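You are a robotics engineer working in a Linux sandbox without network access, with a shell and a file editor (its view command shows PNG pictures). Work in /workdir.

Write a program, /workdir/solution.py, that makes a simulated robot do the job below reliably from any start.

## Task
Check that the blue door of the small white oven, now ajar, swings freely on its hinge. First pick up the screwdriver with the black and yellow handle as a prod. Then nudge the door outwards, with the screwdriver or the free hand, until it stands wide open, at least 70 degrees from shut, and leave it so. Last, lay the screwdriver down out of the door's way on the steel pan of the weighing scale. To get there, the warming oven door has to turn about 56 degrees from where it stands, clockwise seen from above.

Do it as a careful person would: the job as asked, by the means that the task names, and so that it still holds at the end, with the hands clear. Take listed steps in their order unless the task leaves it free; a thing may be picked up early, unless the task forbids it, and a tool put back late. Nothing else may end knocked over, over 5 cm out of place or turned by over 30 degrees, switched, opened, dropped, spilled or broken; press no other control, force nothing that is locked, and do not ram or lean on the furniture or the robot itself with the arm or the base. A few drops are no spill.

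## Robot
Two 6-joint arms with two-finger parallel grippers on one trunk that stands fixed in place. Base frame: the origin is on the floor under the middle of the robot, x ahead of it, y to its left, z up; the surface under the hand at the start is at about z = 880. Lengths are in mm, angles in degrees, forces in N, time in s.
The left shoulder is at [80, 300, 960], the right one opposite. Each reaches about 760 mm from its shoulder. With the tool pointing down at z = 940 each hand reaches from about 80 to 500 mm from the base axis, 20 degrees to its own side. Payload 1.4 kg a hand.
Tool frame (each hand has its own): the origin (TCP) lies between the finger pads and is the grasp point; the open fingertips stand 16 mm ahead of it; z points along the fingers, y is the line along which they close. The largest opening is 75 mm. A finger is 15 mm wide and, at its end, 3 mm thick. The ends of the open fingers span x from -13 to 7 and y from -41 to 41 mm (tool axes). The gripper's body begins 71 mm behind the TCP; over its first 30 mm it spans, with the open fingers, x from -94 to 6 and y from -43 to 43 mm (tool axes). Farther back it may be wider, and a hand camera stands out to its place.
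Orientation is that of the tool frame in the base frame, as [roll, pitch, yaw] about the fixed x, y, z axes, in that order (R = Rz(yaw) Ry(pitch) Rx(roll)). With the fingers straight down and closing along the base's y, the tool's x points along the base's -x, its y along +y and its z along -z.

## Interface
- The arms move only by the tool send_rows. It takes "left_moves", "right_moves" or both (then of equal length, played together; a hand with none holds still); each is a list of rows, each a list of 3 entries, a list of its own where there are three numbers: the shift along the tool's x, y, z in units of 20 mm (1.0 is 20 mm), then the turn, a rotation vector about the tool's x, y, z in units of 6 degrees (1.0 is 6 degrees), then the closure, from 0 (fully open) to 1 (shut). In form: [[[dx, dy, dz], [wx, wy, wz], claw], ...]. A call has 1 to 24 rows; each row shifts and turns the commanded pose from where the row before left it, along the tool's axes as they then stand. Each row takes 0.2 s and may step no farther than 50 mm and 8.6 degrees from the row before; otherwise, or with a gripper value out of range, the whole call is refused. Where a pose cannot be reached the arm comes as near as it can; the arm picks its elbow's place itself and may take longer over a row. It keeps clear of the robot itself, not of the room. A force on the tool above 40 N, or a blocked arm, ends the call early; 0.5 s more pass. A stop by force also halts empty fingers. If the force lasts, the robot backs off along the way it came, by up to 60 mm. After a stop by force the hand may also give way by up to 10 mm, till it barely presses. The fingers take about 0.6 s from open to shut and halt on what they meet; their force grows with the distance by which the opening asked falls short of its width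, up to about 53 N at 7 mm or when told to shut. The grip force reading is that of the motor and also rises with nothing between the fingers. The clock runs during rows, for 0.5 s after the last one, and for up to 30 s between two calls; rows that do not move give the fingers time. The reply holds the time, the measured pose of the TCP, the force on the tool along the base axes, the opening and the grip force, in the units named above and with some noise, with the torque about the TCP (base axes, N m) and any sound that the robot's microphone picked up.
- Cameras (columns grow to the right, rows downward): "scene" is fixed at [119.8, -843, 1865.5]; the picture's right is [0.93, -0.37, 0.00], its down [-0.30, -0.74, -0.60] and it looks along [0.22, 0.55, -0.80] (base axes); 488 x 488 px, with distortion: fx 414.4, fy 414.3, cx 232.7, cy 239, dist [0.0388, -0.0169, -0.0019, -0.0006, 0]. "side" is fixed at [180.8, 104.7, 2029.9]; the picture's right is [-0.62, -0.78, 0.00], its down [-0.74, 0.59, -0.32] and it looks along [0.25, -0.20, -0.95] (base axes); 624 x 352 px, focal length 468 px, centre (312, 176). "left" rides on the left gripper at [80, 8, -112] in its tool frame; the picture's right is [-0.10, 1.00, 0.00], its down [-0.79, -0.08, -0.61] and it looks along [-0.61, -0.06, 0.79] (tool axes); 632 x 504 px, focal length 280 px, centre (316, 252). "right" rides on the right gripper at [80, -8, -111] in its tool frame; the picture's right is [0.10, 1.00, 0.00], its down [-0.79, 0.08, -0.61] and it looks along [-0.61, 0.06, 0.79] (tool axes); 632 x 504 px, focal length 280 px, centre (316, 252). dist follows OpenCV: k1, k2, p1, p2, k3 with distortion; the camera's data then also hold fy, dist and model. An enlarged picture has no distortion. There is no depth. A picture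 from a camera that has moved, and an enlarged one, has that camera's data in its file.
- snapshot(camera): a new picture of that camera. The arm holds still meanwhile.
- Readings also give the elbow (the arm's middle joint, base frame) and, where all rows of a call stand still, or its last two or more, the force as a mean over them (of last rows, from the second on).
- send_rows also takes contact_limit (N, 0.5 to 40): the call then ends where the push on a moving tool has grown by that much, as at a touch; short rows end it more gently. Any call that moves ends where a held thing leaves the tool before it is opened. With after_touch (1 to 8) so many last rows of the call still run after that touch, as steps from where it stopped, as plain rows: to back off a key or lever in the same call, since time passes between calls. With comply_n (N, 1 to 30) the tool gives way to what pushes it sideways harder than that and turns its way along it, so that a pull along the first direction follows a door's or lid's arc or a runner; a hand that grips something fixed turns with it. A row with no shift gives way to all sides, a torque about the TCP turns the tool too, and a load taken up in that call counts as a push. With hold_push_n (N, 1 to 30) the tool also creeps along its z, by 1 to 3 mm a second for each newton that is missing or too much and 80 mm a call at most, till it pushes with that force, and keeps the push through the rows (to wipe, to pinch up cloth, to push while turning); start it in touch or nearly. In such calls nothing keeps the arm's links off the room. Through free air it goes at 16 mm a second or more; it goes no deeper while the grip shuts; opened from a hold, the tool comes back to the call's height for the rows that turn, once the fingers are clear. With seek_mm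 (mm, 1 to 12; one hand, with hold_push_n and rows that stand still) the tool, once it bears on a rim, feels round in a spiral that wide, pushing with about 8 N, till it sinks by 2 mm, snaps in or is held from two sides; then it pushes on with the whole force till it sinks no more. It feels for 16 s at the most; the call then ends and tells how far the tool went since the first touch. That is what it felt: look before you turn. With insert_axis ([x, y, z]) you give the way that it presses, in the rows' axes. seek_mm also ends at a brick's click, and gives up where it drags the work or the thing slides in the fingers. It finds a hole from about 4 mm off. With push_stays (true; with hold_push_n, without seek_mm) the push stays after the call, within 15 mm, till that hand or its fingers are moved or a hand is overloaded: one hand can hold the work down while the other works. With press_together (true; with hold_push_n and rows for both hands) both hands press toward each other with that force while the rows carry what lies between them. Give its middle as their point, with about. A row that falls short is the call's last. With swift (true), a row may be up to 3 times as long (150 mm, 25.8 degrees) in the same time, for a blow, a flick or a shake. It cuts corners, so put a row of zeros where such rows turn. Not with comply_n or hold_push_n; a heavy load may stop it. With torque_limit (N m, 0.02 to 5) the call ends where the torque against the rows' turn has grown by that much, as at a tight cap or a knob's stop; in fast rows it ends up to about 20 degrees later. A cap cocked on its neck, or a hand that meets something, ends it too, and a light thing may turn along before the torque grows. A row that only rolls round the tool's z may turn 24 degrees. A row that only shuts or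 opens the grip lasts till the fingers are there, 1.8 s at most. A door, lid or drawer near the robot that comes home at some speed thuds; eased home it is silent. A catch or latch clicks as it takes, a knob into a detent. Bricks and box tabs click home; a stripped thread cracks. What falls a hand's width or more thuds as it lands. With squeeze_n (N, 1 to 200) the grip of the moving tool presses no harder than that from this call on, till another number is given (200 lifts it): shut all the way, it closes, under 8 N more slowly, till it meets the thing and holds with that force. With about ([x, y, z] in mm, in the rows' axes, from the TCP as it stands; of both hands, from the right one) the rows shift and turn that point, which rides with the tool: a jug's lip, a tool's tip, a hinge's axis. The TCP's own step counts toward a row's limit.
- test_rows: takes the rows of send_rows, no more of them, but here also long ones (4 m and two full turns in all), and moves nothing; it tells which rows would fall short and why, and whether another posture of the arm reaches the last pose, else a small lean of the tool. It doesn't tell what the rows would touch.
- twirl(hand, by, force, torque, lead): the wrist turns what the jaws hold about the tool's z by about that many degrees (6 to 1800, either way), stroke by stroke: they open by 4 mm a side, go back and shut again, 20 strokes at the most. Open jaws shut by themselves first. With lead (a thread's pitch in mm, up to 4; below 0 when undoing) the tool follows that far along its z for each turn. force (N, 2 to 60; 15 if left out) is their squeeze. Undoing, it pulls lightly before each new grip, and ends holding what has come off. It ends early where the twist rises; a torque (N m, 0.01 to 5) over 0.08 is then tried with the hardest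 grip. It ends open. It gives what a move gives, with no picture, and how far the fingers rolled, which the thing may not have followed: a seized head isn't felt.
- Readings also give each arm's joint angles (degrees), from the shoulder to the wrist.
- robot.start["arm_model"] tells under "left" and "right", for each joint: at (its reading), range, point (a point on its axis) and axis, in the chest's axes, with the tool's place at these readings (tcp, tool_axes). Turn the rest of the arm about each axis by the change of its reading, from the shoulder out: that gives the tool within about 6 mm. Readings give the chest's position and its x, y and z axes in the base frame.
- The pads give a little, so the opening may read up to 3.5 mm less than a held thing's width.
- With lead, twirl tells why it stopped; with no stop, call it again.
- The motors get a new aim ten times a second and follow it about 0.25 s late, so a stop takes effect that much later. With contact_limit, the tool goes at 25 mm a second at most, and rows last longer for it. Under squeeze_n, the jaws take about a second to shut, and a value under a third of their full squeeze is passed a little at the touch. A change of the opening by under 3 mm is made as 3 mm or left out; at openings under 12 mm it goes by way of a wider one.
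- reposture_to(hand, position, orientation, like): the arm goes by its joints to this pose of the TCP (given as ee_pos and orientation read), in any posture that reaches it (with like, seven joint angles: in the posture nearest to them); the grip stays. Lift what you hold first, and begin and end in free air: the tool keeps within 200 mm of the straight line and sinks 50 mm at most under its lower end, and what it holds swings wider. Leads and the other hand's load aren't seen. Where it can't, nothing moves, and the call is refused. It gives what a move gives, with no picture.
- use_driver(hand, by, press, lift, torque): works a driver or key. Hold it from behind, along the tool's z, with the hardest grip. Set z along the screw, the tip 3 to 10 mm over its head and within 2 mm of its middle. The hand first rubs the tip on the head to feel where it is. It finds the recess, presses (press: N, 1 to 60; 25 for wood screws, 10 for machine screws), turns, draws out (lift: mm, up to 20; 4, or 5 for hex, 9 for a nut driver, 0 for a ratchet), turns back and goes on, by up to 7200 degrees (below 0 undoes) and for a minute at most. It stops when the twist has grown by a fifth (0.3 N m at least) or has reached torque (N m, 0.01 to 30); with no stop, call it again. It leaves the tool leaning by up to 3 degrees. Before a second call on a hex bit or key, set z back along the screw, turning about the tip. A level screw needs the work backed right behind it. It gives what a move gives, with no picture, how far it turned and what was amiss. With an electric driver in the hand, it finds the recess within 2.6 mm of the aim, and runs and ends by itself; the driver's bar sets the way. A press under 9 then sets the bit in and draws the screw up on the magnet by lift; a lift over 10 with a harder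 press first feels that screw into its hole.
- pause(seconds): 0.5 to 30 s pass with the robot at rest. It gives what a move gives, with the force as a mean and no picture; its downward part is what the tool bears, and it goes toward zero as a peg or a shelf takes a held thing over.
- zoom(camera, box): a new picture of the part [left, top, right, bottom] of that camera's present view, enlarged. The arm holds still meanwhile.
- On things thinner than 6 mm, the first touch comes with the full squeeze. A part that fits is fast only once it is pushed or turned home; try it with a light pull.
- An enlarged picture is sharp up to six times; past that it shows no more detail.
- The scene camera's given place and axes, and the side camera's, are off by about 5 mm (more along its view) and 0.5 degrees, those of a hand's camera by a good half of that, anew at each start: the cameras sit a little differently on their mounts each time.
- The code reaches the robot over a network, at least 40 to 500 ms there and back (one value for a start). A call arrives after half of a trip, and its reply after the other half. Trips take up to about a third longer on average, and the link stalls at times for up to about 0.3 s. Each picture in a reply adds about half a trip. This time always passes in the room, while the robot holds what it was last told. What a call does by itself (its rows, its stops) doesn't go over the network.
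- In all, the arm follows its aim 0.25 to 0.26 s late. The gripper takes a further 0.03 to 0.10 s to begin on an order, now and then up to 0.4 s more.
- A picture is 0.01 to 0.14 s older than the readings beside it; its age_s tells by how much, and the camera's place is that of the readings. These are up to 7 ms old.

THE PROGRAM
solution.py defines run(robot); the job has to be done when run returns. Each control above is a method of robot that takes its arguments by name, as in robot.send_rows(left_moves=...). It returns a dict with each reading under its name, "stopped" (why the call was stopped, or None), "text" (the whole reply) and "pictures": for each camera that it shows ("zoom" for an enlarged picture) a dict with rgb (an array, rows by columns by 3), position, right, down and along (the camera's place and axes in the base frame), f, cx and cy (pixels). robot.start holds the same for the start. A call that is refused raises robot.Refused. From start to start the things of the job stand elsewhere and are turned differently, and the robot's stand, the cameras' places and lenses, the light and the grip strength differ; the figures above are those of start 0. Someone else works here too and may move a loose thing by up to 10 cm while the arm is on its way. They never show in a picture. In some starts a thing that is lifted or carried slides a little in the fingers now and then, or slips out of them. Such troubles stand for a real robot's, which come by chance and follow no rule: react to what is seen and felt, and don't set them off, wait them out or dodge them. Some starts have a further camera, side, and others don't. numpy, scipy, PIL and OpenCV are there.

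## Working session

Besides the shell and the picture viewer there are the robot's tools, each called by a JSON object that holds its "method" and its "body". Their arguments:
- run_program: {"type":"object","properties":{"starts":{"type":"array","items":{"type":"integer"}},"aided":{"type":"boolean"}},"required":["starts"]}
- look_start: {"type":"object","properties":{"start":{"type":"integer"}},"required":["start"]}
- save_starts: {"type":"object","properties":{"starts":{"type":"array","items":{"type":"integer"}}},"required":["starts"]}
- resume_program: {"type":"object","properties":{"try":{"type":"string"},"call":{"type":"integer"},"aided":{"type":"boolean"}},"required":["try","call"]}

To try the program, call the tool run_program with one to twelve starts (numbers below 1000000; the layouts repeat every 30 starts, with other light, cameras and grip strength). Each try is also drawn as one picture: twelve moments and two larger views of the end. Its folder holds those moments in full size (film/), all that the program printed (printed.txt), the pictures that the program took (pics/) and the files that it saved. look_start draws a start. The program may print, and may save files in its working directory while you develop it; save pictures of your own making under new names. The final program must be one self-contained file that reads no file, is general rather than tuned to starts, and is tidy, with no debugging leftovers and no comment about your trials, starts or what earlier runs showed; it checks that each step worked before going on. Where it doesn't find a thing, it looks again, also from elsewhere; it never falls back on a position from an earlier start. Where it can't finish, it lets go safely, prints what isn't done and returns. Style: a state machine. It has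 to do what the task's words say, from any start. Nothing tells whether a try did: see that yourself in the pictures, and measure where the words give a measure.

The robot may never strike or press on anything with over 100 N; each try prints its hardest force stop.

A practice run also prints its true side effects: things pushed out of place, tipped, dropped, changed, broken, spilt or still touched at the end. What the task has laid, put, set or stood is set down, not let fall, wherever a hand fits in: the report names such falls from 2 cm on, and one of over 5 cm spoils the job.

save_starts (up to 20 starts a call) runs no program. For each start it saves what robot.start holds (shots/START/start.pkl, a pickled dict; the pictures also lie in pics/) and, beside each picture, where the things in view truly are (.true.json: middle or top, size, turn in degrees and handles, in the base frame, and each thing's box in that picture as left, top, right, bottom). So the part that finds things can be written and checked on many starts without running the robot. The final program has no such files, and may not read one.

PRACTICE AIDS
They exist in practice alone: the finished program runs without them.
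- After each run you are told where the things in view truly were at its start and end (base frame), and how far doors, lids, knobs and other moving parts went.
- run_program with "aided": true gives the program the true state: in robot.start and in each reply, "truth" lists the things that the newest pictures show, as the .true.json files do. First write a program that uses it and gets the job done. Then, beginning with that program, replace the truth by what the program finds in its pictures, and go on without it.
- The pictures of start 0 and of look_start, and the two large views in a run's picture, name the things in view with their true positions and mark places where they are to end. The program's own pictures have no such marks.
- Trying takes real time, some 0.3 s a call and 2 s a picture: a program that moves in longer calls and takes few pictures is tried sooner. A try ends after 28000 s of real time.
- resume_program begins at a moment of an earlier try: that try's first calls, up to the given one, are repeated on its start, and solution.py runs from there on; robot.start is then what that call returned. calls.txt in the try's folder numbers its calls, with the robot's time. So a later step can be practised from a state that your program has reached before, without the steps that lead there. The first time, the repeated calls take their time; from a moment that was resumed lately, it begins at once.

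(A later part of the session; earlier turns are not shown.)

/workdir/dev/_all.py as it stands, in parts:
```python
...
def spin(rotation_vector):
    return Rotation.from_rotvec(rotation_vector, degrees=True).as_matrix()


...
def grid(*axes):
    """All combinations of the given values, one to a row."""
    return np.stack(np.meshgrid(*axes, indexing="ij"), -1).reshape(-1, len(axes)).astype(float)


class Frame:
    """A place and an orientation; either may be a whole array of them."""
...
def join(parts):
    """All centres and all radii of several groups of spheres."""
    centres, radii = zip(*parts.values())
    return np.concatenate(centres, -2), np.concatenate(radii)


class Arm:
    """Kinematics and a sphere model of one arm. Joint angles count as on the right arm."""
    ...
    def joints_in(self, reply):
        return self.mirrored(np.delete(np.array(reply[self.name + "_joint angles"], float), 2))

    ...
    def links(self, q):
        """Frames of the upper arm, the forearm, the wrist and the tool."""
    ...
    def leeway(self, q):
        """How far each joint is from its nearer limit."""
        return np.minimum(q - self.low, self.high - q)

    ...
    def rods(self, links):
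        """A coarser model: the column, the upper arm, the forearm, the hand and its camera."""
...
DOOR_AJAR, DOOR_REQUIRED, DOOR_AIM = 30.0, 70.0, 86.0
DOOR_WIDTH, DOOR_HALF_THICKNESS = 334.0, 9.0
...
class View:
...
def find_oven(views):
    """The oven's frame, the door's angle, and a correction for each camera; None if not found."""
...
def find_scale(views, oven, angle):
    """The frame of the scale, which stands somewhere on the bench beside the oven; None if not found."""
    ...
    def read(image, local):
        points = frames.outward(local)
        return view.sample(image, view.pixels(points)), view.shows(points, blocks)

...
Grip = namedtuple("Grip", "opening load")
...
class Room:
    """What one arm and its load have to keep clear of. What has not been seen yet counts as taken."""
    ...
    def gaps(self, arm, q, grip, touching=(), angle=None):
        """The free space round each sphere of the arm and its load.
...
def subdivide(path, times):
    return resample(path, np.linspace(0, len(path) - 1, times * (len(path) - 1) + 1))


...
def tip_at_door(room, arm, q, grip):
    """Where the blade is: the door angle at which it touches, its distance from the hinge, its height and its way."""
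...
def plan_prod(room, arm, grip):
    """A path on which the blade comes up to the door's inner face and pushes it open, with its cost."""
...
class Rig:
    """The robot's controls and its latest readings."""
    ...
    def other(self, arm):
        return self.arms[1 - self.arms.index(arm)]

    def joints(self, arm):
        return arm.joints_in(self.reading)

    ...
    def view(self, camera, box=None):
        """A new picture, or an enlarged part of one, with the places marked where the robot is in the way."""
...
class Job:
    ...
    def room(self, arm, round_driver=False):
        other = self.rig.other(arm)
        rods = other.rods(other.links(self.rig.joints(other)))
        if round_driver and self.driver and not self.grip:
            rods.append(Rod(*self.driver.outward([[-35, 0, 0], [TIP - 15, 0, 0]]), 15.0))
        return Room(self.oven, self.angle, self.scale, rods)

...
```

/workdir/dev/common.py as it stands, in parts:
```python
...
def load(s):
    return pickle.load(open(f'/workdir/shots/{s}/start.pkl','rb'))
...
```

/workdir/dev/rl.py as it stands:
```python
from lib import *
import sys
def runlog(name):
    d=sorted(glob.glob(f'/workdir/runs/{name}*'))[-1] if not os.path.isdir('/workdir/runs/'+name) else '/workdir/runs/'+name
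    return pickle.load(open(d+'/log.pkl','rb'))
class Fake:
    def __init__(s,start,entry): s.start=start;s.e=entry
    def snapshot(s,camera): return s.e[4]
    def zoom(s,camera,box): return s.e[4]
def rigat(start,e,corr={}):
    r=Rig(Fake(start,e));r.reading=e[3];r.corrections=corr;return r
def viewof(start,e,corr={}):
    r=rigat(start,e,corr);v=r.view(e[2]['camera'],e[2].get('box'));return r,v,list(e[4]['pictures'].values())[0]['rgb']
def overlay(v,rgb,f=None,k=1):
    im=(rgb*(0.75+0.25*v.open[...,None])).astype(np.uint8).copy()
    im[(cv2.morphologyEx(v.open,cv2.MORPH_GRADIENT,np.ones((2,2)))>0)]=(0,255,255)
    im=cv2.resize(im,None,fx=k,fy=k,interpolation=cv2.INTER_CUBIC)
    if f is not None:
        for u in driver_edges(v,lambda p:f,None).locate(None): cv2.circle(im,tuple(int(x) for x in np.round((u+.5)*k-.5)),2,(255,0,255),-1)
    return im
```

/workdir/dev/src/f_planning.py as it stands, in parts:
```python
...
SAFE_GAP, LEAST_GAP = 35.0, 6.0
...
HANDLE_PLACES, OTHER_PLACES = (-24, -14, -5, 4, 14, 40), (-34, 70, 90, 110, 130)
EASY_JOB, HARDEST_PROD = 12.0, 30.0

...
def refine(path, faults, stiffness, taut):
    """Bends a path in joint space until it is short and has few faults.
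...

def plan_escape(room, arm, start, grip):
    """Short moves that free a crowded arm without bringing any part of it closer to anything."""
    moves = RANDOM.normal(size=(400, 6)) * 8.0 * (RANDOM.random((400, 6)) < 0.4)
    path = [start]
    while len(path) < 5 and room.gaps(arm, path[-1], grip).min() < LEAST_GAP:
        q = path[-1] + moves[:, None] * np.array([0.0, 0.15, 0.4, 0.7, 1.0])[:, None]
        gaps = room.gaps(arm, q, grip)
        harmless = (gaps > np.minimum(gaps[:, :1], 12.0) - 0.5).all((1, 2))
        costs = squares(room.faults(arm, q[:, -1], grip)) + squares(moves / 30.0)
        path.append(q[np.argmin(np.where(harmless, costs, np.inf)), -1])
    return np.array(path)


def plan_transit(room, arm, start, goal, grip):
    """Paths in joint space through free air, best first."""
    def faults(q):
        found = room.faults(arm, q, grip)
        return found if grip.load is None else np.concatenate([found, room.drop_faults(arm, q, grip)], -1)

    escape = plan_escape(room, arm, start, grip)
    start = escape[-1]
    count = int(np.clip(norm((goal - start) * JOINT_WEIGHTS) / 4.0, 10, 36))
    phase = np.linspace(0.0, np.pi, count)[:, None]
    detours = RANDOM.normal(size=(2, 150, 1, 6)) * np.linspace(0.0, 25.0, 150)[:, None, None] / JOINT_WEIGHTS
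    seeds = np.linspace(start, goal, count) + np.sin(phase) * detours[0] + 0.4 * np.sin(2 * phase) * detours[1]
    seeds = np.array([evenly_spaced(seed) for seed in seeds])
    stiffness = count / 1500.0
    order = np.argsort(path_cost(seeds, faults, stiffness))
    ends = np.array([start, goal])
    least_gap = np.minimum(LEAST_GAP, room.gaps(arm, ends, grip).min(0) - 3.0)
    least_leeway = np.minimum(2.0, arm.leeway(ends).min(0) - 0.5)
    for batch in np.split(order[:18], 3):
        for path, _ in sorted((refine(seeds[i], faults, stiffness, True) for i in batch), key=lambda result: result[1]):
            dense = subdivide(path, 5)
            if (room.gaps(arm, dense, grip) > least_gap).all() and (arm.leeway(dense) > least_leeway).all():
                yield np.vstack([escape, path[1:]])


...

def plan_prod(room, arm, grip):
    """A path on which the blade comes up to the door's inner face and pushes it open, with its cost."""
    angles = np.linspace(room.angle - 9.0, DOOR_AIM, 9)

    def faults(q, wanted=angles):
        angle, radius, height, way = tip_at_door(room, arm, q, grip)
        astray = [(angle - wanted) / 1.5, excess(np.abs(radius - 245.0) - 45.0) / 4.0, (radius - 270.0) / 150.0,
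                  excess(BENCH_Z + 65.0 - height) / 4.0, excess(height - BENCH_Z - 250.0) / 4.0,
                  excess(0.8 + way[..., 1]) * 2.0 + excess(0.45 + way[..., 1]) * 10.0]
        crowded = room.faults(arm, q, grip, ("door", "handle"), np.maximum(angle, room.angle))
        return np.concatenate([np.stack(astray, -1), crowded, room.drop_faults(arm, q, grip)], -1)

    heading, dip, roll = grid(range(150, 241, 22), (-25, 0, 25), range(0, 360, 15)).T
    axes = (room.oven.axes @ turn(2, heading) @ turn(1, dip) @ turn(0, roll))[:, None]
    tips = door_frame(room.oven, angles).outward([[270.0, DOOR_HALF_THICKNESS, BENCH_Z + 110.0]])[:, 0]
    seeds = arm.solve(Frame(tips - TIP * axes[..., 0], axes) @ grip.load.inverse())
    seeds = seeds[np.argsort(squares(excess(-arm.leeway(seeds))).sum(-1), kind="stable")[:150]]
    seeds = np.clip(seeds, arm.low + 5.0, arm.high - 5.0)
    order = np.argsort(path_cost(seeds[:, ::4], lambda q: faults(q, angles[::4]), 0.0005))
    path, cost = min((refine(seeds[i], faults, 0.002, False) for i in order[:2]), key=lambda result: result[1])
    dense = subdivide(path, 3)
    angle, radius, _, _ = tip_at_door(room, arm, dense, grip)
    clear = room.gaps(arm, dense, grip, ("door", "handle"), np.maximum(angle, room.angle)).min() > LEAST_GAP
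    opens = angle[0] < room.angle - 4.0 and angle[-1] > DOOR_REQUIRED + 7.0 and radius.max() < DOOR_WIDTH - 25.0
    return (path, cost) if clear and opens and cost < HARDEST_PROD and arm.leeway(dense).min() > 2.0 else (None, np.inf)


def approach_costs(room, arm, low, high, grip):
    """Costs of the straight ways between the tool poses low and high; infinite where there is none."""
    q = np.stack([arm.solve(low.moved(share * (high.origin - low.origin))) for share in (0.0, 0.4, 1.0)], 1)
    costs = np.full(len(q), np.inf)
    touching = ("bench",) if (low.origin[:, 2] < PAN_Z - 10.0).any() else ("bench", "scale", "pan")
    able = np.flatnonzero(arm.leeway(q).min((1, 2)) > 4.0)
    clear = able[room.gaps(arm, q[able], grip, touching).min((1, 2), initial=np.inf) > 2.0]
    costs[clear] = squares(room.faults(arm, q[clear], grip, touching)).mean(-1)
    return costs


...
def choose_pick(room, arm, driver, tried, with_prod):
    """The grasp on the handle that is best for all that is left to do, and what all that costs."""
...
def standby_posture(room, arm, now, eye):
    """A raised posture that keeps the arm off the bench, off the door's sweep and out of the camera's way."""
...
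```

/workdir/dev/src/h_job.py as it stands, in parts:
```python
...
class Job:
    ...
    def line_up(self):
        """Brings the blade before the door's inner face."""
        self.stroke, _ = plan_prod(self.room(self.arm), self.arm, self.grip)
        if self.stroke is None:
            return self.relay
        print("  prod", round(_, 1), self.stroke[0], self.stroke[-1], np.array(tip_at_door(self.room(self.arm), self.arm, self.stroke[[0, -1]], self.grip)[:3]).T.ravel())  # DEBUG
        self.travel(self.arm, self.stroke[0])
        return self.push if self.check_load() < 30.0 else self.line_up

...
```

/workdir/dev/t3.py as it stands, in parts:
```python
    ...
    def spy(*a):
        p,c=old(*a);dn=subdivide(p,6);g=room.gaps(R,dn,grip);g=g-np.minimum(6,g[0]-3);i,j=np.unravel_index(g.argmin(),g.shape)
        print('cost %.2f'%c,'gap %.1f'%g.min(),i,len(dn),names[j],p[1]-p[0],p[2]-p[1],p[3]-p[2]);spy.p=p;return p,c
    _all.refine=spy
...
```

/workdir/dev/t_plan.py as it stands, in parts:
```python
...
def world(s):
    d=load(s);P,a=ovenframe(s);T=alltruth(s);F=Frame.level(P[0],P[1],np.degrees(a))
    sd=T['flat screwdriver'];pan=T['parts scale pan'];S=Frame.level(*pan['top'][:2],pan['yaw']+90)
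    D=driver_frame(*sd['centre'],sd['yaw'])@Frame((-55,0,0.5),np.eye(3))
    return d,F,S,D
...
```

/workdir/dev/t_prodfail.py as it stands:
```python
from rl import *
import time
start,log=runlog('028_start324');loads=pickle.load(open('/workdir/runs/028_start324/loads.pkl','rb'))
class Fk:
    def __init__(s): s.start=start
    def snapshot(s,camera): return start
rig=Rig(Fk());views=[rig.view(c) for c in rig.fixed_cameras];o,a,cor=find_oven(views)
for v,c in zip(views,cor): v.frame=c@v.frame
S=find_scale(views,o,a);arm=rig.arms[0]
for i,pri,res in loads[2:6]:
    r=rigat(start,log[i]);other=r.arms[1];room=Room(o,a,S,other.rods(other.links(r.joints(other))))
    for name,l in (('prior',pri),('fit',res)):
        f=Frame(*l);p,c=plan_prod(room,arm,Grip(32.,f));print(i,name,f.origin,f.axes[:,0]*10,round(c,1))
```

```bash
cd /workdir/dev; OMP_NUM_THREADS=1 python3 t_prodfail.py; cat lib.py; cat src/a_geometry.py src/b_arm.py src/c_things.py
```

```text
12 prior [6. 0. 2.] [ 9.4  0.  -3.4] 2.2
12 fit [ 9.5 -0.2 -0.7] [ 9.3 -0.4 -3.7] inf
13 prior [ 9.5 -0.2 -0.7] [ 9.3 -0.4 -3.7] inf
13 fit [ 8.9 -0.1 -1.1] [ 9.3 -0.3 -3.8] inf
19 prior [6. 0. 2.] [ 9.4  0.  -3.4] 2.2
19 fit [ 6.7 -0.1  1.1] [ 9.3 -0.3 -3.6] 2.8
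20 prior [ 6.7 -0.1  1.1] [ 9.3 -0.3 -3.6] 2.8
20 fit [ 7.8 -0.2  0.2] [ 9.3 -0.4 -3.6] inf
import glob,os
from common import *
def source(upto='z'):
    return ''.join(open(f).read() for f in sorted(glob.glob('/workdir/dev/src/*.py')) if os.path.basename(f)[0]<=upto)
_s=source();open('/workdir/dev/_all.py','w').write(_s)
from _all import *
np.set_printoptions(precision=1,suppress=True,linewidth=200)
"""Opens the oven door with the screwdriver as a prod, then lays the screwdriver on the scale.

Lengths are in mm and angles in degrees, in the robot's base frame. The oven, its door, the scale
and the screwdriver are found by fitting their shapes to the pictures. Every motion is planned
against these shapes, and a state machine (class Job) checks each step before it takes the next.
"""
from collections import namedtuple

import cv2
import numpy as np
from scipy.linalg import block_diag
from scipy.spatial.transform import Rotation

# ------------------------------------------------------------------------------------ geometry

BENCH_Z = 880.0
UP = np.array([0.0, 0.0, 1.0])
RANDOM = np.random.default_rng(0)


def turn(axis, degrees):
    """Rotation matrices about the coordinate axis 0, 1 or 2, for any array of angles."""
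    a = np.radians(np.asarray(degrees, float))
    i, j = (axis + 1) % 3, (axis + 2) % 3
    m = np.zeros(a.shape + (3, 3))
    m[..., axis, axis] = 1.0
    m[..., i, i] = m[..., j, j] = np.cos(a)
    m[..., j, i] = np.sin(a)
    m[..., i, j] = -np.sin(a)
    return m


def spin(rotation_vector):
    return Rotation.from_rotvec(rotation_vector, degrees=True).as_matrix()


def spin_of(matrix):
    return Rotation.from_matrix(matrix).as_rotvec(degrees=True)


def apply(matrix, vector):
    return (matrix @ np.asarray(vector, float)[..., None])[..., 0]


def dot(a, b):
    return np.einsum("...i,...i->...", a, b)


def squares(values):
    return dot(values, values)


def norm(vector):
    return np.sqrt(squares(vector))


def unit(vector):
    return vector / (norm(vector)[..., None] + 1e-12)


def wrap(degrees):
    return (np.asarray(degrees) + 180.0) % 360.0 - 180.0


def bearing(vector):
    return np.degrees(np.arctan2(vector[..., 1], vector[..., 0]))


def excess(value):
    return np.maximum(value, 0.0)


def grid(*axes):
    """All combinations of the given values, one to a row."""
    return np.stack(np.meshgrid(*axes, indexing="ij"), -1).reshape(-1, len(axes)).astype(float)


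class Frame:
    """A place and an orientation; either may be a whole array of them."""

    def __init__(self, origin, axes):
        self.origin, self.axes = np.asarray(origin, float), np.asarray(axes, float)

    @staticmethod
    def level(x, y, yaw, z=0.0):
        return Frame(np.stack(np.broadcast_arrays(x, y, z), -1), turn(2, yaw))

    def __getitem__(self, index):
        return Frame(self.origin[index], self.axes[index])

    def __matmul__(self, other):
        return Frame(self.origin + apply(self.axes, other.origin), self.axes @ other.axes)

    def inverse(self):
        back = np.swapaxes(self.axes, -1, -2)
        return Frame(-apply(back, self.origin), back)

    def moved(self, shift):
        return Frame(self.origin + shift, self.axes)

    def outward(self, points):
        return np.asarray(points, float) @ np.swapaxes(self.axes, -1, -2) + self.origin[..., None, :]

    def inward(self, points):
        return (points - (self.origin if self.origin.ndim == 1 else self.origin[..., None, :])) @ self.axes


BASE = Frame(np.zeros(3), np.eye(3))


def camera_frame(picture):
    return Frame(picture["position"], np.column_stack([picture[axis] for axis in ("right", "down", "along")]))


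class Box:
    """A box that spans the ranges x, y and z of a frame."""

    def __init__(self, frame, x, y, z):
        self.frame = frame
        self.low, self.high = np.array([x, y, z], float).T

    def corners(self):
        return self.frame.outward(grid(*zip(self.low, self.high)))

    def distance(self, points):
        """Signed distance: negative inside."""
        p = self.frame.inward(points)
        x, y, z = (np.maximum(self.low[k] - p[..., k], p[..., k] - self.high[k]) for k in range(3))
        outside = np.sqrt(excess(x) ** 2 + excess(y) ** 2 + excess(z) ** 2)
        return outside + np.minimum(np.maximum(np.maximum(x, y), z), 0.0)

    def hides(self, points, eye):
        """Whether the box stands between the eye and each point."""
        start = self.frame.inward(eye)
        way = self.frame.inward(points) - start + 1e-9
        a, b = (self.low + 1.0 - start) / way, (self.high - 1.0 - start) / way
        enter, leave = np.minimum(a, b).max(-1), np.maximum(a, b).min(-1)
        return (enter < leave) & (enter < 1.0) & (leave > 0.0)


class Rod:
    """A rod with round ends; its ends may be whole arrays of points."""

    def __init__(self, start, end, radius):
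        self.start, self.radius = np.asarray(start, float)[..., None, :], radius
        self.way = np.asarray(end, float)[..., None, :] - self.start

    def distance(self, points):
        offset = points - self.start
        along = np.clip(dot(offset, self.way) / squares(self.way), 0.0, 1.0)
        return norm(offset - along[..., None] * self.way) - self.radius


def beads(start, end, radius, count):
    """A row of spheres, each given as x, y, z and radius."""
    return np.column_stack([np.linspace(start, end, count), np.linspace(*np.broadcast_to(radius, 2), count)])


# ------------------------------------------------------------------------------------- the arms

FULL_OPENING = 75.0
SHOULDER_OUT, UPPER_ARM, FOREARM, WRIST = 20.0, 264.0, np.array([245.0, 0.0, 60.0]), 74.0
TCP_FROM_WRIST = np.array([44.0, 0.0, 166.3])
TOOL_AXES = np.array([[0.0, 0.0, 1.0], [0.0, 1.0, 0.0], [-1.0, 0.0, 0.0]])
NEARLY_STRAIGHT_ELBOW, NEARLY_FOLDED_WRIST = 24.0, 10.0
PLATE = Box(BASE, (-78, 162), (-432, 432), (797, 859))
MAST = beads((-40, 0, 880), (-40, 0, 1540), 38, 12)


def finger_spheres(opening):
    """The fingers, in the tool's frame: first their ends, then their roots."""
    half = opening / 2
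    ends = np.vstack([beads((2, half + 2, 12), (-2, half + 4, -2), (4, 7), 2),
                      beads((-9, half + 2, 12), (-14, half + 5, -4), (4, 7), 2), [[-5, half + 8, -16, 10]]])
    roots = np.vstack([beads((-6, half + 13, -33), (-8, half + 19, -50), (12, 15), 2),
                       beads((-24, half + 9, -22), (-42, half + 13, -40), (11, 13), 2),
                       beads((-12, half + 18, -62), (-80, half + 18, -62), 15, 4)])
    return [np.vstack([part, part * [1, -1, 1, 1]]) for part in (ends, roots)]


def join(parts):
    """All centres and all radii of several groups of spheres."""
    centres, radii = zip(*parts.values())
    return np.concatenate(centres, -2), np.concatenate(radii)


class Arm:
    """Kinematics and a sphere model of one arm. Joint angles count as on the right arm."""

    UPPER = beads((0, 0, 105), (0, 0, UPPER_ARM), 45, 4)
    FORE = np.vstack([[[25, 0, 45, 45]], beads((70, 0, 60), FOREARM, 38, 5)])
    WRIST_MOTORS = np.vstack([beads((40, 0, 0), (WRIST, 0, 0), 40, 2), [[WRIST, 0, 62, 42]]])
    PALM = np.vstack([np.column_stack([grid((-76, -44, -12), (-27, 0, 27), (-84,)), np.full(9, 22.0)]),
                      beads((-44, 0, -110), (-44, 0, -170), 33, 3), beads((-5, -24, -67), (-5, 24, -67), 12, 4),
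                      [[-82, 0, -110, 20]]])

    def __init__(self, name, start):
        self.name = name
        self.side = 1.0 if name == "left" else -1.0
        self.foot = np.array([60.0, 300.0 * self.side, 960.0])
        ranges = np.delete(np.array(start["arm_model"][name]["range"], float), 2, 0)
        self.low, self.high = np.sort([self.mirrored(end) for end in ranges.T], 0)
        self.low[2], self.low[4], self.high[4] = NEARLY_STRAIGHT_ELBOW, NEARLY_FOLDED_WRIST, 180 - NEARLY_FOLDED_WRIST
        self.lens = self.tool_in(start).inverse() @ camera_frame(start["pictures"][name])
        camera = self.lens.origin
        self.camera = np.vstack([beads((0, camera[1], -125), camera * [0.65, 1, 1] - 8 * UP, 10, 3),
                                 [[*(camera + [8, 0, -10]), 21]]])

    def mirrored(self, angles):
        if self.side < 0:
            return np.array(angles, float)
        return np.array([-1, 1, 1, 1, -1, -1]) * angles + np.array([0, 0, 0, 0, 180.0, 0])

    def joints_in(self, reply):
        return self.mirrored(np.delete(np.array(reply[self.name + "_joint angles"], float), 2))

    def tool_in(self, reply):
        axes = Rotation.from_euler("xyz", reply[self.name + "_orientation"], degrees=True).as_matrix()
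        return Frame(reply[self.name + "_ee_pos"], axes)

    def links(self, q):
        """Frames of the upper arm, the forearm, the wrist and the tool."""
        plane = turn(2, q[..., 0])
        upper = Frame(self.foot + SHOULDER_OUT * plane[..., 0], plane @ turn(1, q[..., 1]))
        fore = upper @ Frame(UPPER_ARM * UP, turn(1, q[..., 2] - 90.0))
        wrist = fore @ Frame(FOREARM, turn(1, q[..., 3]))
        hand = turn(2, 90.0 - q[..., 4]) @ turn(0, q[..., 5]) @ TOOL_AXES
        tool = wrist @ Frame(np.array([WRIST, 0.0, 0.0]) + apply(hand, TCP_FROM_WRIST), hand)
        return upper, fore, wrist, tool

    def tool(self, q):
        return self.links(q)[-1]

    def solve(self, tool):
        """Joint angles for tool poses; a pose out of reach gives an elbow beyond its limit."""
        centre = tool.origin - apply(tool.axes, TCP_FROM_WRIST) - self.foot
        q1 = bearing(centre)
        axes = turn(2, -q1) @ tool.axes
        pitch = np.degrees(np.arctan2(-axes[..., 2, 2], axes[..., 0, 2]))
        q5 = 90.0 - np.degrees(np.arcsin(np.clip(axes[..., 1, 2], -1.0, 1.0)))
        rest = turn(2, q5 - 90.0) @ turn(1, -pitch) @ axes @ TOOL_AXES.T
        q6 = np.degrees(np.arctan2(rest[..., 2, 1], rest[..., 1, 1]))
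        out = norm(centre[..., :2]) - SHOULDER_OUT - WRIST * np.cos(np.radians(pitch))
        up = centre[..., 2] + WRIST * np.sin(np.radians(pitch))
        span, fore = np.hypot(out, up), norm(FOREARM)
        bend = np.arccos(np.clip((span ** 2 - UPPER_ARM ** 2 - fore ** 2) / (2 * UPPER_ARM * fore), -1, 1))
        q2 = np.degrees(np.arctan2(out, up) - np.arctan2(fore * np.sin(bend), UPPER_ARM + fore * np.cos(bend)))
        q3 = np.degrees(bend + np.arctan2(FOREARM[2], FOREARM[0]))
        q4 = wrap(pitch - q2 - q3 + 90.0)
        return np.stack([q1, q2, q3, q4, q5, q6], -1)

    def leeway(self, q):
        """How far each joint is from its nearer limit."""
        return np.minimum(q - self.low, self.high - q)

    def parts(self, links, opening):
        """The spheres that cover the arm, part by part, as centres and radii."""
        upper, fore, wrist, tool = links
        ends, roots = finger_spheres(opening)
        parts = {"upper": (upper, self.UPPER), "fore": (fore, self.FORE), "wrist": (wrist, self.WRIST_MOTORS),
                 "camera": (tool, self.camera), "hand": (tool, np.vstack([self.PALM, roots])), "fingers": (tool, ends)}
        return {name: (frame.outward(spheres[:, :3]), spheres[:, 3]) for name, (frame, spheres) in parts.items()}

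    def rods(self, links):
        """A coarser model: the column, the upper arm, the forearm, the hand and its camera."""
        upper, fore, wrist, tool = links
        bend, palm, lens = np.moveaxis(tool.outward([(-44, 0, -166), (-40, 0, -45), self.camera[-1, :3]]), -2, 0)
        return [Rod(self.foot - 90 * UP, self.foot, 48.0), Rod(upper.origin, fore.origin, 45.0),
                Rod(fore.origin + 50 * fore.axes[..., 2], wrist.origin, 42.0),
                Rod(bend, palm, 75.0), Rod(bend, lens, 25.0)]


# ------------------------------------------------------------------------------------ the things

DOOR_AJAR, DOOR_REQUIRED, DOOR_AIM = 30.0, 70.0, 86.0
DOOR_WIDTH, DOOR_HALF_THICKNESS = 334.0, 9.0
PAN_Z = BENCH_Z + 50.0
BENCH_FRONT = -270.0

# The screwdriver's frame: origin in the middle of the black grip, x towards the blade.
BUTT, CAP_END, NECK, COLLAR_END, BLADE, TIP = -52.0, -32.0, 31.0, 55.0, 145.0, 161.0
PROFILE = np.array([(BUTT, 0.0), (-51.2, 7.0), (-49.8, 11.5), (-47.0, 14.3), (-42.0, 15.8), (-33.0, 16.0),
                    (-14.0, 15.9), (0.0, 15.6), (10.0, 15.0), (20.0, 13.6), (31.0, 11.9), (38.0, 12.4),
                    (45.0, 13.0), (50.0, 12.6), (53.5, 10.0), (COLLAR_END, 5.0)])
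REST_HEIGHT, SHAFT_RADIUS, BALANCE_POINT = 15.5, 3.0, 20.0
# The spheres grow towards the blade, which strays the most when the handle shifts in the fingers.
DRIVER_SPHERES = np.vstack([beads((-35, 0, 0), (42, 0, 0), (17, 14), 5),
                            beads((65, 0, 0), (TIP - 6, 0, 0), (7, 15), 6)])


def handle_radius(x):
    return np.interp(x, *PROFILE.T)


def handle_skin(x, around):
    """Points on the handle at x along it and at this angle from its z axis, with their normals."""
    radial = turn(0, around)[..., 2]
    along = np.array([1.0, 0.0, 0.0])
    slope = (handle_radius(x + 0.5) - handle_radius(x - 0.5))[:, None]
    return x[:, None] * along + handle_radius(x)[:, None] * radial, unit(radial - slope * along)


def driver_width(x):
    return 2.0 * float(handle_radius(x) if x < COLLAR_END else SHAFT_RADIUS)


def driver_frame(x, y, z, yaw, dip=0.0):
    return Frame(np.stack(np.broadcast_arrays(x, y, z), -1), turn(2, yaw) @ turn(1, dip))


def driver_pose(frame):
    """The place, the yaw and the dip that give this frame of the screwdriver."""
    return np.r_[frame.origin, bearing(frame.axes[:, 0]), -np.degrees(np.arcsin(frame.axes[2, 0]))]


def resting(supports, x, y, yaw):
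    """The height and the dip with which the screwdriver rests at these places; it may lean on a support's edge."""
    along, dips = np.arange(BUTT + 10, TIP, 12.0), np.arange(-24.0, 25.0, 3.0)
    points = Frame.level(x, y, yaw).outward(grid(along, [0], [0]))
    floor = np.max([box.high[2] * (box.distance(points + (box.high[2] - 6.0) * UP) < -5.0) for box in supports], 0)
    lowest = floor + np.where(along < COLLAR_END, REST_HEIGHT, SHAFT_RADIUS)
    slopes = np.tan(np.radians(dips))
    balance_heights = (lowest[..., None, :] + np.outer(slopes, along - BALANCE_POINT)).max(-1)
    best = np.argmin(balance_heights, -1)
    return balance_heights.min(-1) + BALANCE_POINT * slopes[best], dips[best]


def door_frame(oven, angle):
    """The door's frame: x from the hinge to the free edge, y towards the inner side."""
    return oven @ Frame(np.zeros(3), turn(2, -np.asarray(angle, float)))


def door_box(frame):
    return Box(frame, (3, DOOR_WIDTH), (-DOOR_HALF_THICKNESS, DOOR_HALF_THICKNESS), (BENCH_Z + 25, BENCH_Z + 295))


def oven_boxes(oven, angle):
    """The oven's frame has its origin under the hinge, x along the shut door and y into the oven."""
    height = (BENCH_Z + 17, BENCH_Z + 300)
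    return {"door": door_box(door_frame(oven, angle)),
            "body": Box(oven, (1, 450), (10, 331), height),
            "panel": Box(oven, (340, 450), (-9, 13), height)}


def oven_fittings(oven, angle):
    return {"handle": Box(door_frame(oven, angle), (290, 318), (-58, 0), (BENCH_Z + 85, BENCH_Z + 225)),
            "dial": Box(oven, (368, 422), (-39, 0), (BENCH_Z + 78, BENCH_Z + 132)),
            "brackets": Box(oven, (440, 474), (22, 320), (BENCH_Z, BENCH_Z + 30))}


def bench_boxes(oven):
    return {"bench": Box(oven, (-20, 2000), (BENCH_FRONT, 430), (0, BENCH_Z)),
            "back wall": Box(oven, (-900, 2000), (430, 900), (0, 3000)),
            "side wall": Box(oven, (-900, -200), (-2000, 900), (0, 3000))}


def scale_boxes(scale):
    """The scale's frame has its origin under the middle of the pan, and y away from the keys."""
    return {"scale": Box(scale, (-148, 148), (-212, 145), (BENCH_Z + 8, BENCH_Z + 34)),
            "pan": Box(scale, (-142, 142), (-139, 139), (BENCH_Z + 36, PAN_Z))}


def scale_keys(scale):
    return Box(scale, (35, 135), (-205, -155), (BENCH_Z, BENCH_Z + 45))
```

```bash
cd /workdir/dev; cat > t_prodwhy.py <<'EOF'
from rl import *
import _all, time
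start,log=runlog('028_start324');loads=pickle.load(open('/workdir/runs/028_start324/loads.pkl','rb'))
class Fk:
    def __init__(s): s.start=start
    def snapshot(s,camera): return start
rig=Rig(Fk());views=[rig.view(c) for c in rig.fixed_cameras];o,a,cor=find_oven(views)
for v,c in zip(views,cor): v.frame=c@v.frame
S=find_scale(views,o,a);arm=rig.arms[0]
orig=_all.refine
def spy(path,faults,stiff,taut):
    p,c=orig(path,faults,stiff,taut)
    dense=subdivide(p,3);angle,radius,h,way=tip_at_door(room,arm,dense,grip)
    print('   cost %.1f'%c,'gap %.1f'%room.gaps(arm,dense,grip,("door","handle"),np.maximum(angle,room.angle)).min(),'ang %.1f %.1f'%(angle[0],angle[-1]),'rmax %.0f'%radius.max(),'leeway %.1f'%arm.leeway(dense).min(),'q0',p[0],'q1',p[-1], 'maxstep %.0f'%np.abs(np.diff(p,axis=0)).max())
    return p,c
_all.refine=spy
for i,pri,res in loads[2:6]:
    r=rigat(start,log[i]);other=r.arms[1];room=Room(o,a,S,other.rods(other.links(r.joints(other))))
    for name,l in (('prior',pri),('fit',res)):
        f=Frame(*l);grip=Grip(32.,f);p,c=plan_prod(room,arm,grip);print(i,name,f.origin,f.axes[:,0]*10,round(c,1))
EOF
OMP_NUM_THREADS=1 python3 t_prodwhy.py
```

```text
   cost 2.2 gap 16.0 ang 21.2 86.0 rmax 290 leeway 10.2 q0 [  0.9  21.1 147.6 -74.  150.3  91.3] q1 [ 32.4  37.2 115.8 -58.7 158.8  90. ] maxstep 10
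   cost 81.3 gap 5.7 ang 25.2 85.0 rmax 296 leeway 4.7 q0 [  20.7   34.8  103.3   83.   165.3 -113.1] q1 [  47.7   80.5   29.    78.3  140.9 -113.1] maxstep 23
12 prior [6. 0. 2.] [ 9.4  0.  -3.4] 2.2
   cost 40.6 gap -14.2 ang 21.0 84.9 rmax 470 leeway 4.9 q0 [ -1.2   0.7 130.1 -33.2 145.4  69.4] q1 [  42.9   75.8   29.8   83.   164.8 -113.1] maxstep 219
   cost 75.0 gap 9.2 ang 24.9 85.3 rmax 295 leeway 4.8 q0 [  19.7   33.7  103.1   79.9  165.2 -113.1] q1 [  47.    79.3   29.1   79.1  138.5 -112.9] maxstep 23
12 fit [ 9.5 -0.2 -0.7] [ 9.3 -0.4 -3.7] inf
   cost 40.6 gap -14.2 ang 21.0 84.9 rmax 470 leeway 4.9 q0 [ -1.2   0.7 130.1 -33.2 145.4  69.4] q1 [  42.9   75.8   29.8   83.   164.8 -113.1] maxstep 219
   cost 75.0 gap 9.2 ang 24.9 85.3 rmax 295 leeway 4.8 q0 [  19.7   33.7  103.1   79.9  165.2 -113.1] q1 [  47.    79.3   29.1   79.1  138.5 -112.9] maxstep 23
13 prior [ 9.5 -0.2 -0.7] [ 9.3 -0.4 -3.7] inf
   cost 43.9 gap -15.5 ang 21.0 84.6 rmax 467 leeway 4.7 q0 [ -1.2   1.1 130.4 -34.3 145.6  69. ] q1 [  42.7   75.9   29.7   83.   164.8 -113.3] maxstep 223
   cost 74.4 gap 9.0 ang 24.9 85.3 rmax 295 leeway 4.7 q0 [  19.5   34.   102.8   81.9  165.3 -113. ] q1 [  46.9   80.    29.2   80.2  140.7 -113. ] maxstep 23
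13 fit [ 8.9 -0.1 -1.1] [ 9.3 -0.3 -3.8] inf
   cost 2.2 gap 16.0 ang 21.2 86.0 rmax 290 leeway 10.2 q0 [  0.9  21.1 147.6 -74.  150.3  91.3] q1 [ 32.4  37.2 115.8 -58.7 158.8  90. ] maxstep 10
   cost 81.3 gap 5.7 ang 25.2 85.0 rmax 296 leeway 4.7 q0 [  20.7   34.8  103.3   83.   165.3 -113.1] q1 [  47.7   80.5   29.    78.3  140.9 -113.1] maxstep 23
19 prior [6. 0. 2.] [ 9.4  0.  -3.4] 2.2
   cost 41.5 gap -12.1 ang 21.3 84.1 rmax 471 leeway 4.9 q0 [ -0.6   0.2 130.5 -33.4 145.6  69.3] q1 [  43.1   76.    30.2   80.6  165.  -113.1] maxstep 219
   cost 2.8 gap 13.5 ang 21.2 86.0 rmax 290 leeway 10.8 q0 [  1.2  20.9 147.1 -72.1 151.6  94.2] q1 [ 32.1  31.4 108.4 -21.6 158.2 106.9] maxstep 18
19 fit [ 6.7 -0.1  1.1] [ 9.3 -0.3 -3.6] 2.8
   cost 41.5 gap -12.1 ang 21.3 84.1 rmax 471 leeway 4.9 q0 [ -0.6   0.2 130.5 -33.4 145.6  69.3] q1 [  43.1   76.    30.2   80.6  165.  -113.1] maxstep 219
   cost 2.8 gap 13.5 ang 21.2 86.0 rmax 290 leeway 10.8 q0 [  1.2  20.9 147.1 -72.1 151.6  94.2] q1 [ 32.1  31.4 108.4 -21.6 158.2 106.9] maxstep 18
20 prior [ 6.7 -0.1  1.1] [ 9.3 -0.3 -3.6] 2.8
   cost 39.9 gap -11.7 ang 21.1 84.8 rmax 471 leeway 5.0 q0 [ -1.1   0.3 129.9 -32.4 144.9  69.9] q1 [  43.1   75.8   29.9   83.   164.8 -113. ] maxstep 221
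   cost 76.2 gap 8.6 ang 25.0 85.3 rmax 295 leeway 4.7 q0 [  20.    33.8  103.2   79.5  165.3 -113. ] q1 [  47.    79.2   29.2   78.9  139.3 -113.1] maxstep 22
20 fit [ 7.8 -0.2  0.2] [ 9.3 -0.4 -3.6] inf
```

```bash
cd /workdir/dev; cp -r src src_v3; python3 - <<'EOF'
p='src/f_planning.py';s=open(p).read()
old_head='''def plan_prod(room, arm, grip):
    """A path on which the blade comes up to the door's inner face and pushes it open, with its cost."""
'''
new_head='''def plan_prod(room, arm, grip, rounds=1):
    """A path on which the blade comes up to the door's inner face and pushes it open, with its cost.

    Each round refines two more first guesses.
    """
'''
assert old_head in s; s=s.replace(old_head,new_head)
old='''    heading, dip, roll = grid(range(150, 241, 22), (-25, 0, 25), range(0, 360, 15)).T
'''
new='''    def serves(q):
        angle, radius, _, _ = tip_at_door(room, arm, q, grip)
        clear = room.gaps(arm, q, grip, ("door", "handle"), np.maximum(angle, room.angle)).min() > LEAST_GAP
        opens = angle[0] < room.angle - 4.0 and angle[-1] > DOOR_REQUIRED + 7.0 and radius.max() < DOOR_WIDTH - 25.0
        return clear and opens and arm.leeway(q).min() > 2.0

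'''+old
assert old in s; s=s.replace(old,new)
i=s.index('    path, cost = min((refine(seeds[i], faults, 0.002, False)');j=s.index('\n\n\ndef approach_costs')
s=s[:i]+'''    for batch in np.split(order[:2 * rounds], rounds):
        for path, cost in cheapest_first(refine(seeds[i], faults, 0.002, False) for i in batch):
            if cost < HARDEST_PROD and serves(subdivide(path, 3)):
                return path, cost
    return None, np.inf'''+s[j:]
old='''        for path, _ in sorted((refine(seeds[i], faults, stiffness, True) for i in batch), key=lambda result: result[1]):
'''
new='''        for path, _ in cheapest_first(refine(seeds[i], faults, stiffness, True) for i in batch):
'''
assert old in s; s=s.replace(old,new)
old='''def plan_escape('''
new='''def cheapest_first(results):
    return sorted(results, key=lambda result: result[1])


def plan_escape('''
s=s.replace(old,new)
open(p,'w').write(s)
EOF
cat t_plan.py | head -30
cat > t_prodrobust.py <<'EOF'
from t_plan import *
from multiprocessing import Pool
def one(s):
    d,F,S,D=world(s)
    R=Arm('right',d);L=Arm('left',d)
    ql=L.joints_in(d);qr=R.joints_in(d);eye=np.array(d['pictures']['scene']['position'])
    if s%30==5: ql=standby_posture(Room(F,30.,S,R.rods(R.links(qr))),L,ql,eye)
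    room=Room(F,30.,S,L.rods(L.links(ql)))
    pk,c=choose_pick(room,R,D,[],True)
    if pk is None: return '%d none'%s
    rng=np.random.default_rng(s);out=[]
    for k in range(12):
        load=pk.grip.load@Frame(rng.normal(size=3)*[5,0.5,3],spin(rng.normal(size=3)*[0,5,2]))
        g=Grip(pk.grip.opening,load);t=time.time()
        c1=plan_prod(room,R,g)[1];c8=plan_prod(room,R,g,8)[1] if c1>8 else c1
        out.append('%.0f'%c1 if c1==c8 else '%.0f>%.0f'%(c1,c8))
    return '%d all %.1f: '%(s,c)+' '.join(out)
if __name__=='__main__':
    with Pool(os.cpu_count()) as p:
        for r in p.imap(one,range(30)): print(r,flush=True)
EOF
nproc; OMP_NUM_THREADS=1 python3 -c "import lib"; OMP_NUM_THREADS=1 timeout 550 python3 t_prodrobust.py
```

```text
from lib import *
import time,sys
def world(s):
    d=load(s);P,a=ovenframe(s);T=alltruth(s);F=Frame.level(P[0],P[1],np.degrees(a))
    sd=T['flat screwdriver'];pan=T['parts scale pan'];S=Frame.level(*pan['top'][:2],pan['yaw']+90)
    D=driver_frame(*sd['centre'],sd['yaw'])@Frame((-55,0,0.5),np.eye(3))
    return d,F,S,D
if __name__=='__main__':
  for s in ([int(x) for x in sys.argv[1:]] or range(30)):
    d,F,S,D=world(s);R=Arm('right',d);L=Arm('left',d)
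    ql=L.joints_in(d) if s!=5 else np.array([60,0,85,80,90,0.])
    room=Room(F,30.,S,L.rods(L.links(ql)))
    t0=time.time();picks=list_picks(room,R,D,(-12,0,12,38));t1=time.time();print('== start',s,len(picks),'%.1fs'%(t1-t0))
    for pk in picks[:7]:
        t0=time.time();grip=Grip(32.,pk.grasp.inverse());path,c=plan_prod(room,R,grip);t1=time.time()
        tool,cl=plan_laying(room,R,grip,*on_pan(S));t2=time.time()
        g=pk.grasp;side='A' if g.axes[0,0]<0 else 'B'
        print('  ',side,'pitch %3.0f roll %3.0f x %3.0f op %2.0f pick %.1f prod %.1f lay %.1f'%(np.degrees(np.arcsin(g.axes[0,2])),np.degrees(np.arcsin(abs(g.axes[2,1]))),g.origin[0],pk.opening,pk.cost,c,cl),'%.1f %.1f'%(t1-t0,t2-t1),R.solve(D@g).round(),'' if path is None else (path[0].round(),path[-1].round(),tip_at_door(room,R,path,grip)[0][-1].round()))
2
0 all 3.4: 2 2 3 2 2 2 4 4 1 5 2 2
1 all 5.7: 2 3 2 2 3 1 4 3 2 4 3 1
2 all 3.5: 5 5 4 4 3 4 4 4 4 3 3 5
3 all 3.5: 3 3 2 3 3 3 3 3 3 3 3 2
4 all 5.4: 5 5 5 5 5 5 5 5 6 5 5 6
5 none
6 all 2.4: 6 7 6 2 6 6 8 3 3 5 15 13
7 all 4.1: 3 3 2 3 1 3 2 3 3 3 3 3
8 all 4.9: 2 4 4 2 1 3 4 5 1 4 5 4
9 all 6.9: 5 6 5 6 5 5 5 6 5 5 5 5
10 all 6.7: 6 6 6 5 5 6 6 6 6 6 6 6
11 all 3.4: 9 6 2 2 18 2 2 10 2 15 2 2
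12 all 2.3: 6 2 2 inf>7 2 6 2 5 2 7 7 inf>6
13 all 9.6: 6 5 6 5 2 6 2 6 5 6 6 2
14 all 2.7: 2 4 2 2 3 2 2 4 4 2 2 5
15 all 5.4: 5 5 5 5 5 4 5 5 5 5 5 5
16 none
17 all 11.2: 3 19 6 2 13 2 6 2 2 4 6 2
18 all 3.7: 2 3 2 3 3 1 3 2 1 2 3 3
19 all 10.4: 6 7 9 6 4 5 6 6 5 7 6 5
20 all 3.5: 4 3 3 2 3 4 4 4 4 3 3 5
21 none
22 none
23 all 5.3: 1 1 2 1 2 3 3 2 2 2 4 inf>7
24 all 15.4: 6 6 10 21 5 7 3 5 5 7 7 6
25 all 2.4: 2 2 4 2 2 2 2 2 5 2 2 2
26 all 3.9: 4 4 4 5 3 5 5 4 5 5 5 4
27 all 5.4: 5 5 6 5 4 4 6 5 5 5 5 3
28 all 10.1: 5 6 7 5 5 6 6 5 6 6 6 6
29 all 5.1: 1 2 2 4 4 1 2 2 1 2 2 1
```

```bash
cd /workdir/dev; python3 - <<'EOF'
p='src/f_planning.py';s=open(p).read()
old=s[s.index('    for batch in np.split(order[:2 * rounds], rounds):'):s.index('\n\n\ndef approach_costs')]
new='''    best, least = None, HARDEST_PROD
    for count, seed in enumerate(seeds[order[:guesses]]):
        if count > 1 and least < EASY_PROD:
            break
        path, cost = refine(seed, faults, 0.002, False)
        if cost < least and serves(subdivide(path, 3)):
            best, least = path, cost
    return best, np.inf if best is None else least'''
s=s.replace(old,new)
s=s.replace('def plan_prod(room, arm, grip, rounds=1):','def plan_prod(room, arm, grip, guesses=2):')
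s=s.replace('''    """A path on which the blade comes up to the door's inner face and pushes it open, with its cost.

    Each round refines two more first guesses.
    """
''','''    """A path on which the blade comes up to the door's inner face and pushes it open, with its cost.

    Up to so many first guesses are refined, until one of them gives an easy path.
    """
''')
s=s.replace('EASY_JOB, HARDEST_PROD = 12.0, 30.0','EASY_JOB, EASY_PROD, HARDEST_PROD = 12.0, 7.0, 30.0')
s=s.replace('''def cheapest_first(results):
    return sorted(results, key=lambda result: result[1])


''','')
s=s.replace('''        for path, _ in cheapest_first(refine(seeds[i], faults, stiffness, True) for i in batch):
''','''        for path, _ in sorted((refine(seeds[i], faults, stiffness, True) for i in batch), key=lambda result: result[1]):
''')
open(p,'w').write(s)
p='src/h_job.py';s=open(p).read()
s=s.replace('plan_prod(self.room(self.arm), self.arm, self.grip)\n        if self.stroke is None:\n','plan_prod(self.room(self.arm), self.arm, self.grip, guesses=16)\n        if self.stroke is None:\n            self.tried.append(self.pick.grip.load)\n')
open(p,'w').write(s)
EOF
sed -i 's/c8=plan_prod(room,R,g,8)\[1\] if c1>8 else c1/c8=plan_prod(room,R,g,16)[1] if c1>7 else c1/' t_prodrobust.py
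diff src_v3/h_job.py src/h_job.py; diff src_v3/f_planning.py src/f_planning.py
OMP_NUM_THREADS=1 python3 -c "import lib"; sed -i 's/plan_prod(room,arm,Grip(32.,f))/plan_prod(room,arm,Grip(32.,f),16)/' t_prodfail.py;  OMP_NUM_THREADS=1 python3 t_prodfail.py; OMP_NUM_THREADS=1 timeout 500 python3 t_prodrobust.py
```

```text
302c302
<         self.stroke, _ = plan_prod(self.room(self.arm), self.arm, self.grip)
---
>         self.stroke, _ = plan_prod(self.room(self.arm), self.arm, self.grip, guesses=16)
303a304
>             self.tried.append(self.pick.grip.load)
7c7
< EASY_JOB, HARDEST_PROD = 12.0, 30.0
---
> EASY_JOB, EASY_PROD, HARDEST_PROD = 12.0, 7.0, 30.0
168,169c168,172
< def plan_prod(room, arm, grip):
<     """A path on which the blade comes up to the door's inner face and pushes it open, with its cost."""
---
> def plan_prod(room, arm, grip, guesses=2):
>     """A path on which the blade comes up to the door's inner face and pushes it open, with its cost.
> 
>     Up to so many first guesses are refined, until one of them gives an easy path.
>     """
179a183,188
>     def serves(q):
>         angle, radius, _, _ = tip_at_door(room, arm, q, grip)
>         clear = room.gaps(arm, q, grip, ("door", "handle"), np.maximum(angle, room.angle)).min() > LEAST_GAP
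>         opens = angle[0] < room.angle - 4.0 and angle[-1] > DOOR_REQUIRED + 7.0 and radius.max() < DOOR_WIDTH - 25.0
>         return clear and opens and arm.leeway(q).min() > 2.0
> 
187,192c196,203
<     path, cost = min((refine(seeds[i], faults, 0.002, False) for i in order[:2]), key=lambda result: result[1])
<     dense = subdivide(path, 3)
<     angle, radius, _, _ = tip_at_door(room, arm, dense, grip)
<     clear = room.gaps(arm, dense, grip, ("door", "handle"), np.maximum(angle, room.angle)).min() > LEAST_GAP
<     opens = angle[0] < room.angle - 4.0 and angle[-1] > DOOR_REQUIRED + 7.0 and radius.max() < DOOR_WIDTH - 25.0
<     return (path, cost) if clear and opens and cost < HARDEST_PROD and arm.leeway(dense).min() > 2.0 else (None, np.inf)
---
>     best, least = None, HARDEST_PROD
>     for count, seed in enumerate(seeds[order[:guesses]]):
>         if count > 1 and least < EASY_PROD:
>             break
>         path, cost = refine(seed, faults, 0.002, False)
>         if cost < least and serves(subdivide(path, 3)):
>             best, least = path, cost
>     return best, np.inf if best is None else least
12 prior [6. 0. 2.] [ 9.4  0.  -3.4] 2.2
12 fit [ 9.5 -0.2 -0.7] [ 9.3 -0.4 -3.7] 6.3
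13 prior [ 9.5 -0.2 -0.7] [ 9.3 -0.4 -3.7] 6.3
13 fit [ 8.9 -0.1 -1.1] [ 9.3 -0.3 -3.8] 6.4
19 prior [6. 0. 2.] [ 9.4  0.  -3.4] 2.2
19 fit [ 6.7 -0.1  1.1] [ 9.3 -0.3 -3.6] 2.8
20 prior [ 6.7 -0.1  1.1] [ 9.3 -0.3 -3.6] 2.8
20 fit [ 7.8 -0.2  0.2] [ 9.3 -0.4 -3.6] 2.6
0 all 3.4: 2 2 3 2 2 2 4 4 1 5 2 2
1 all 5.7: 2 3 2 2 3 1 4 3 2 4 3 1
2 all 3.5: 5 5 4 4 3 4 4 4 4 3 3 5
3 all 3.5: 3 3 2 3 3 3 3 3 3 3 3 2
4 all 5.4: 5 5 5 5 5 5 5 5 6 5 5 6
5 none
6 all 2.4: 6 7 6 2 6 6 8>7 3 3 5 15>6 13>9
7 all 4.1: 3 3 2 3 1 3 2 3 3 3 3 3
8 all 4.9: 2 4 4 2 1 3 4 5 1 4 5 4
9 all 6.9: 5 6 5 6 5 5 5 6 5 5 5 5
10 all 6.7: 6 6 6 5 5 6 6 6 6 6 6 6
11 all 3.4: 9>7 6 2 2 18>15 2 2 10 2 15>14 2 2
12 all 2.3: 6 2 2 inf>7 2 6 2 5 2 7 7>7 inf>6
13 all 9.6: 6 5 6 5 2 6 2 6 5 6 6 2
14 all 2.7: 2 4 2 2 3 2 2 4 4 2 2 5
15 all 5.4: 5 5 5 5 5 4 5 5 5 5 5 5
16 none
17 all 11.2: 3 19>9 6 2 13>6 2 6 2 2 4 6 2
18 all 3.7: 2 3 2 3 3 1 3 2 1 2 3 3
19 all 10.4: 6 7 9>3 6 4 5 6 6 5 7 6 5
20 all 3.5: 4 3 3 2 3 4 4 4 4 3 3 5
21 none
22 none
23 all 5.3: 1 1 2 1 2 3 3 2 2 2 4 inf>4
24 all 15.4: 6 6 10>7 21>10 5 7 3 5 5 7 7 6
25 all 2.4: 2 2 4 2 2 2 2 2 5 2 2 2
26 all 3.9: 4 4 4 5 3 5 5 4 5 5 5 4
27 all 5.4: 5 5 6 5 4 4 6 5 5 5 5 3
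28 all 10.1: 5 6 7 5 5 6 6 5 6 6 6 6
29 all 5.1: 1 2 2 4 4 1 2 2 1 2 2 1
```

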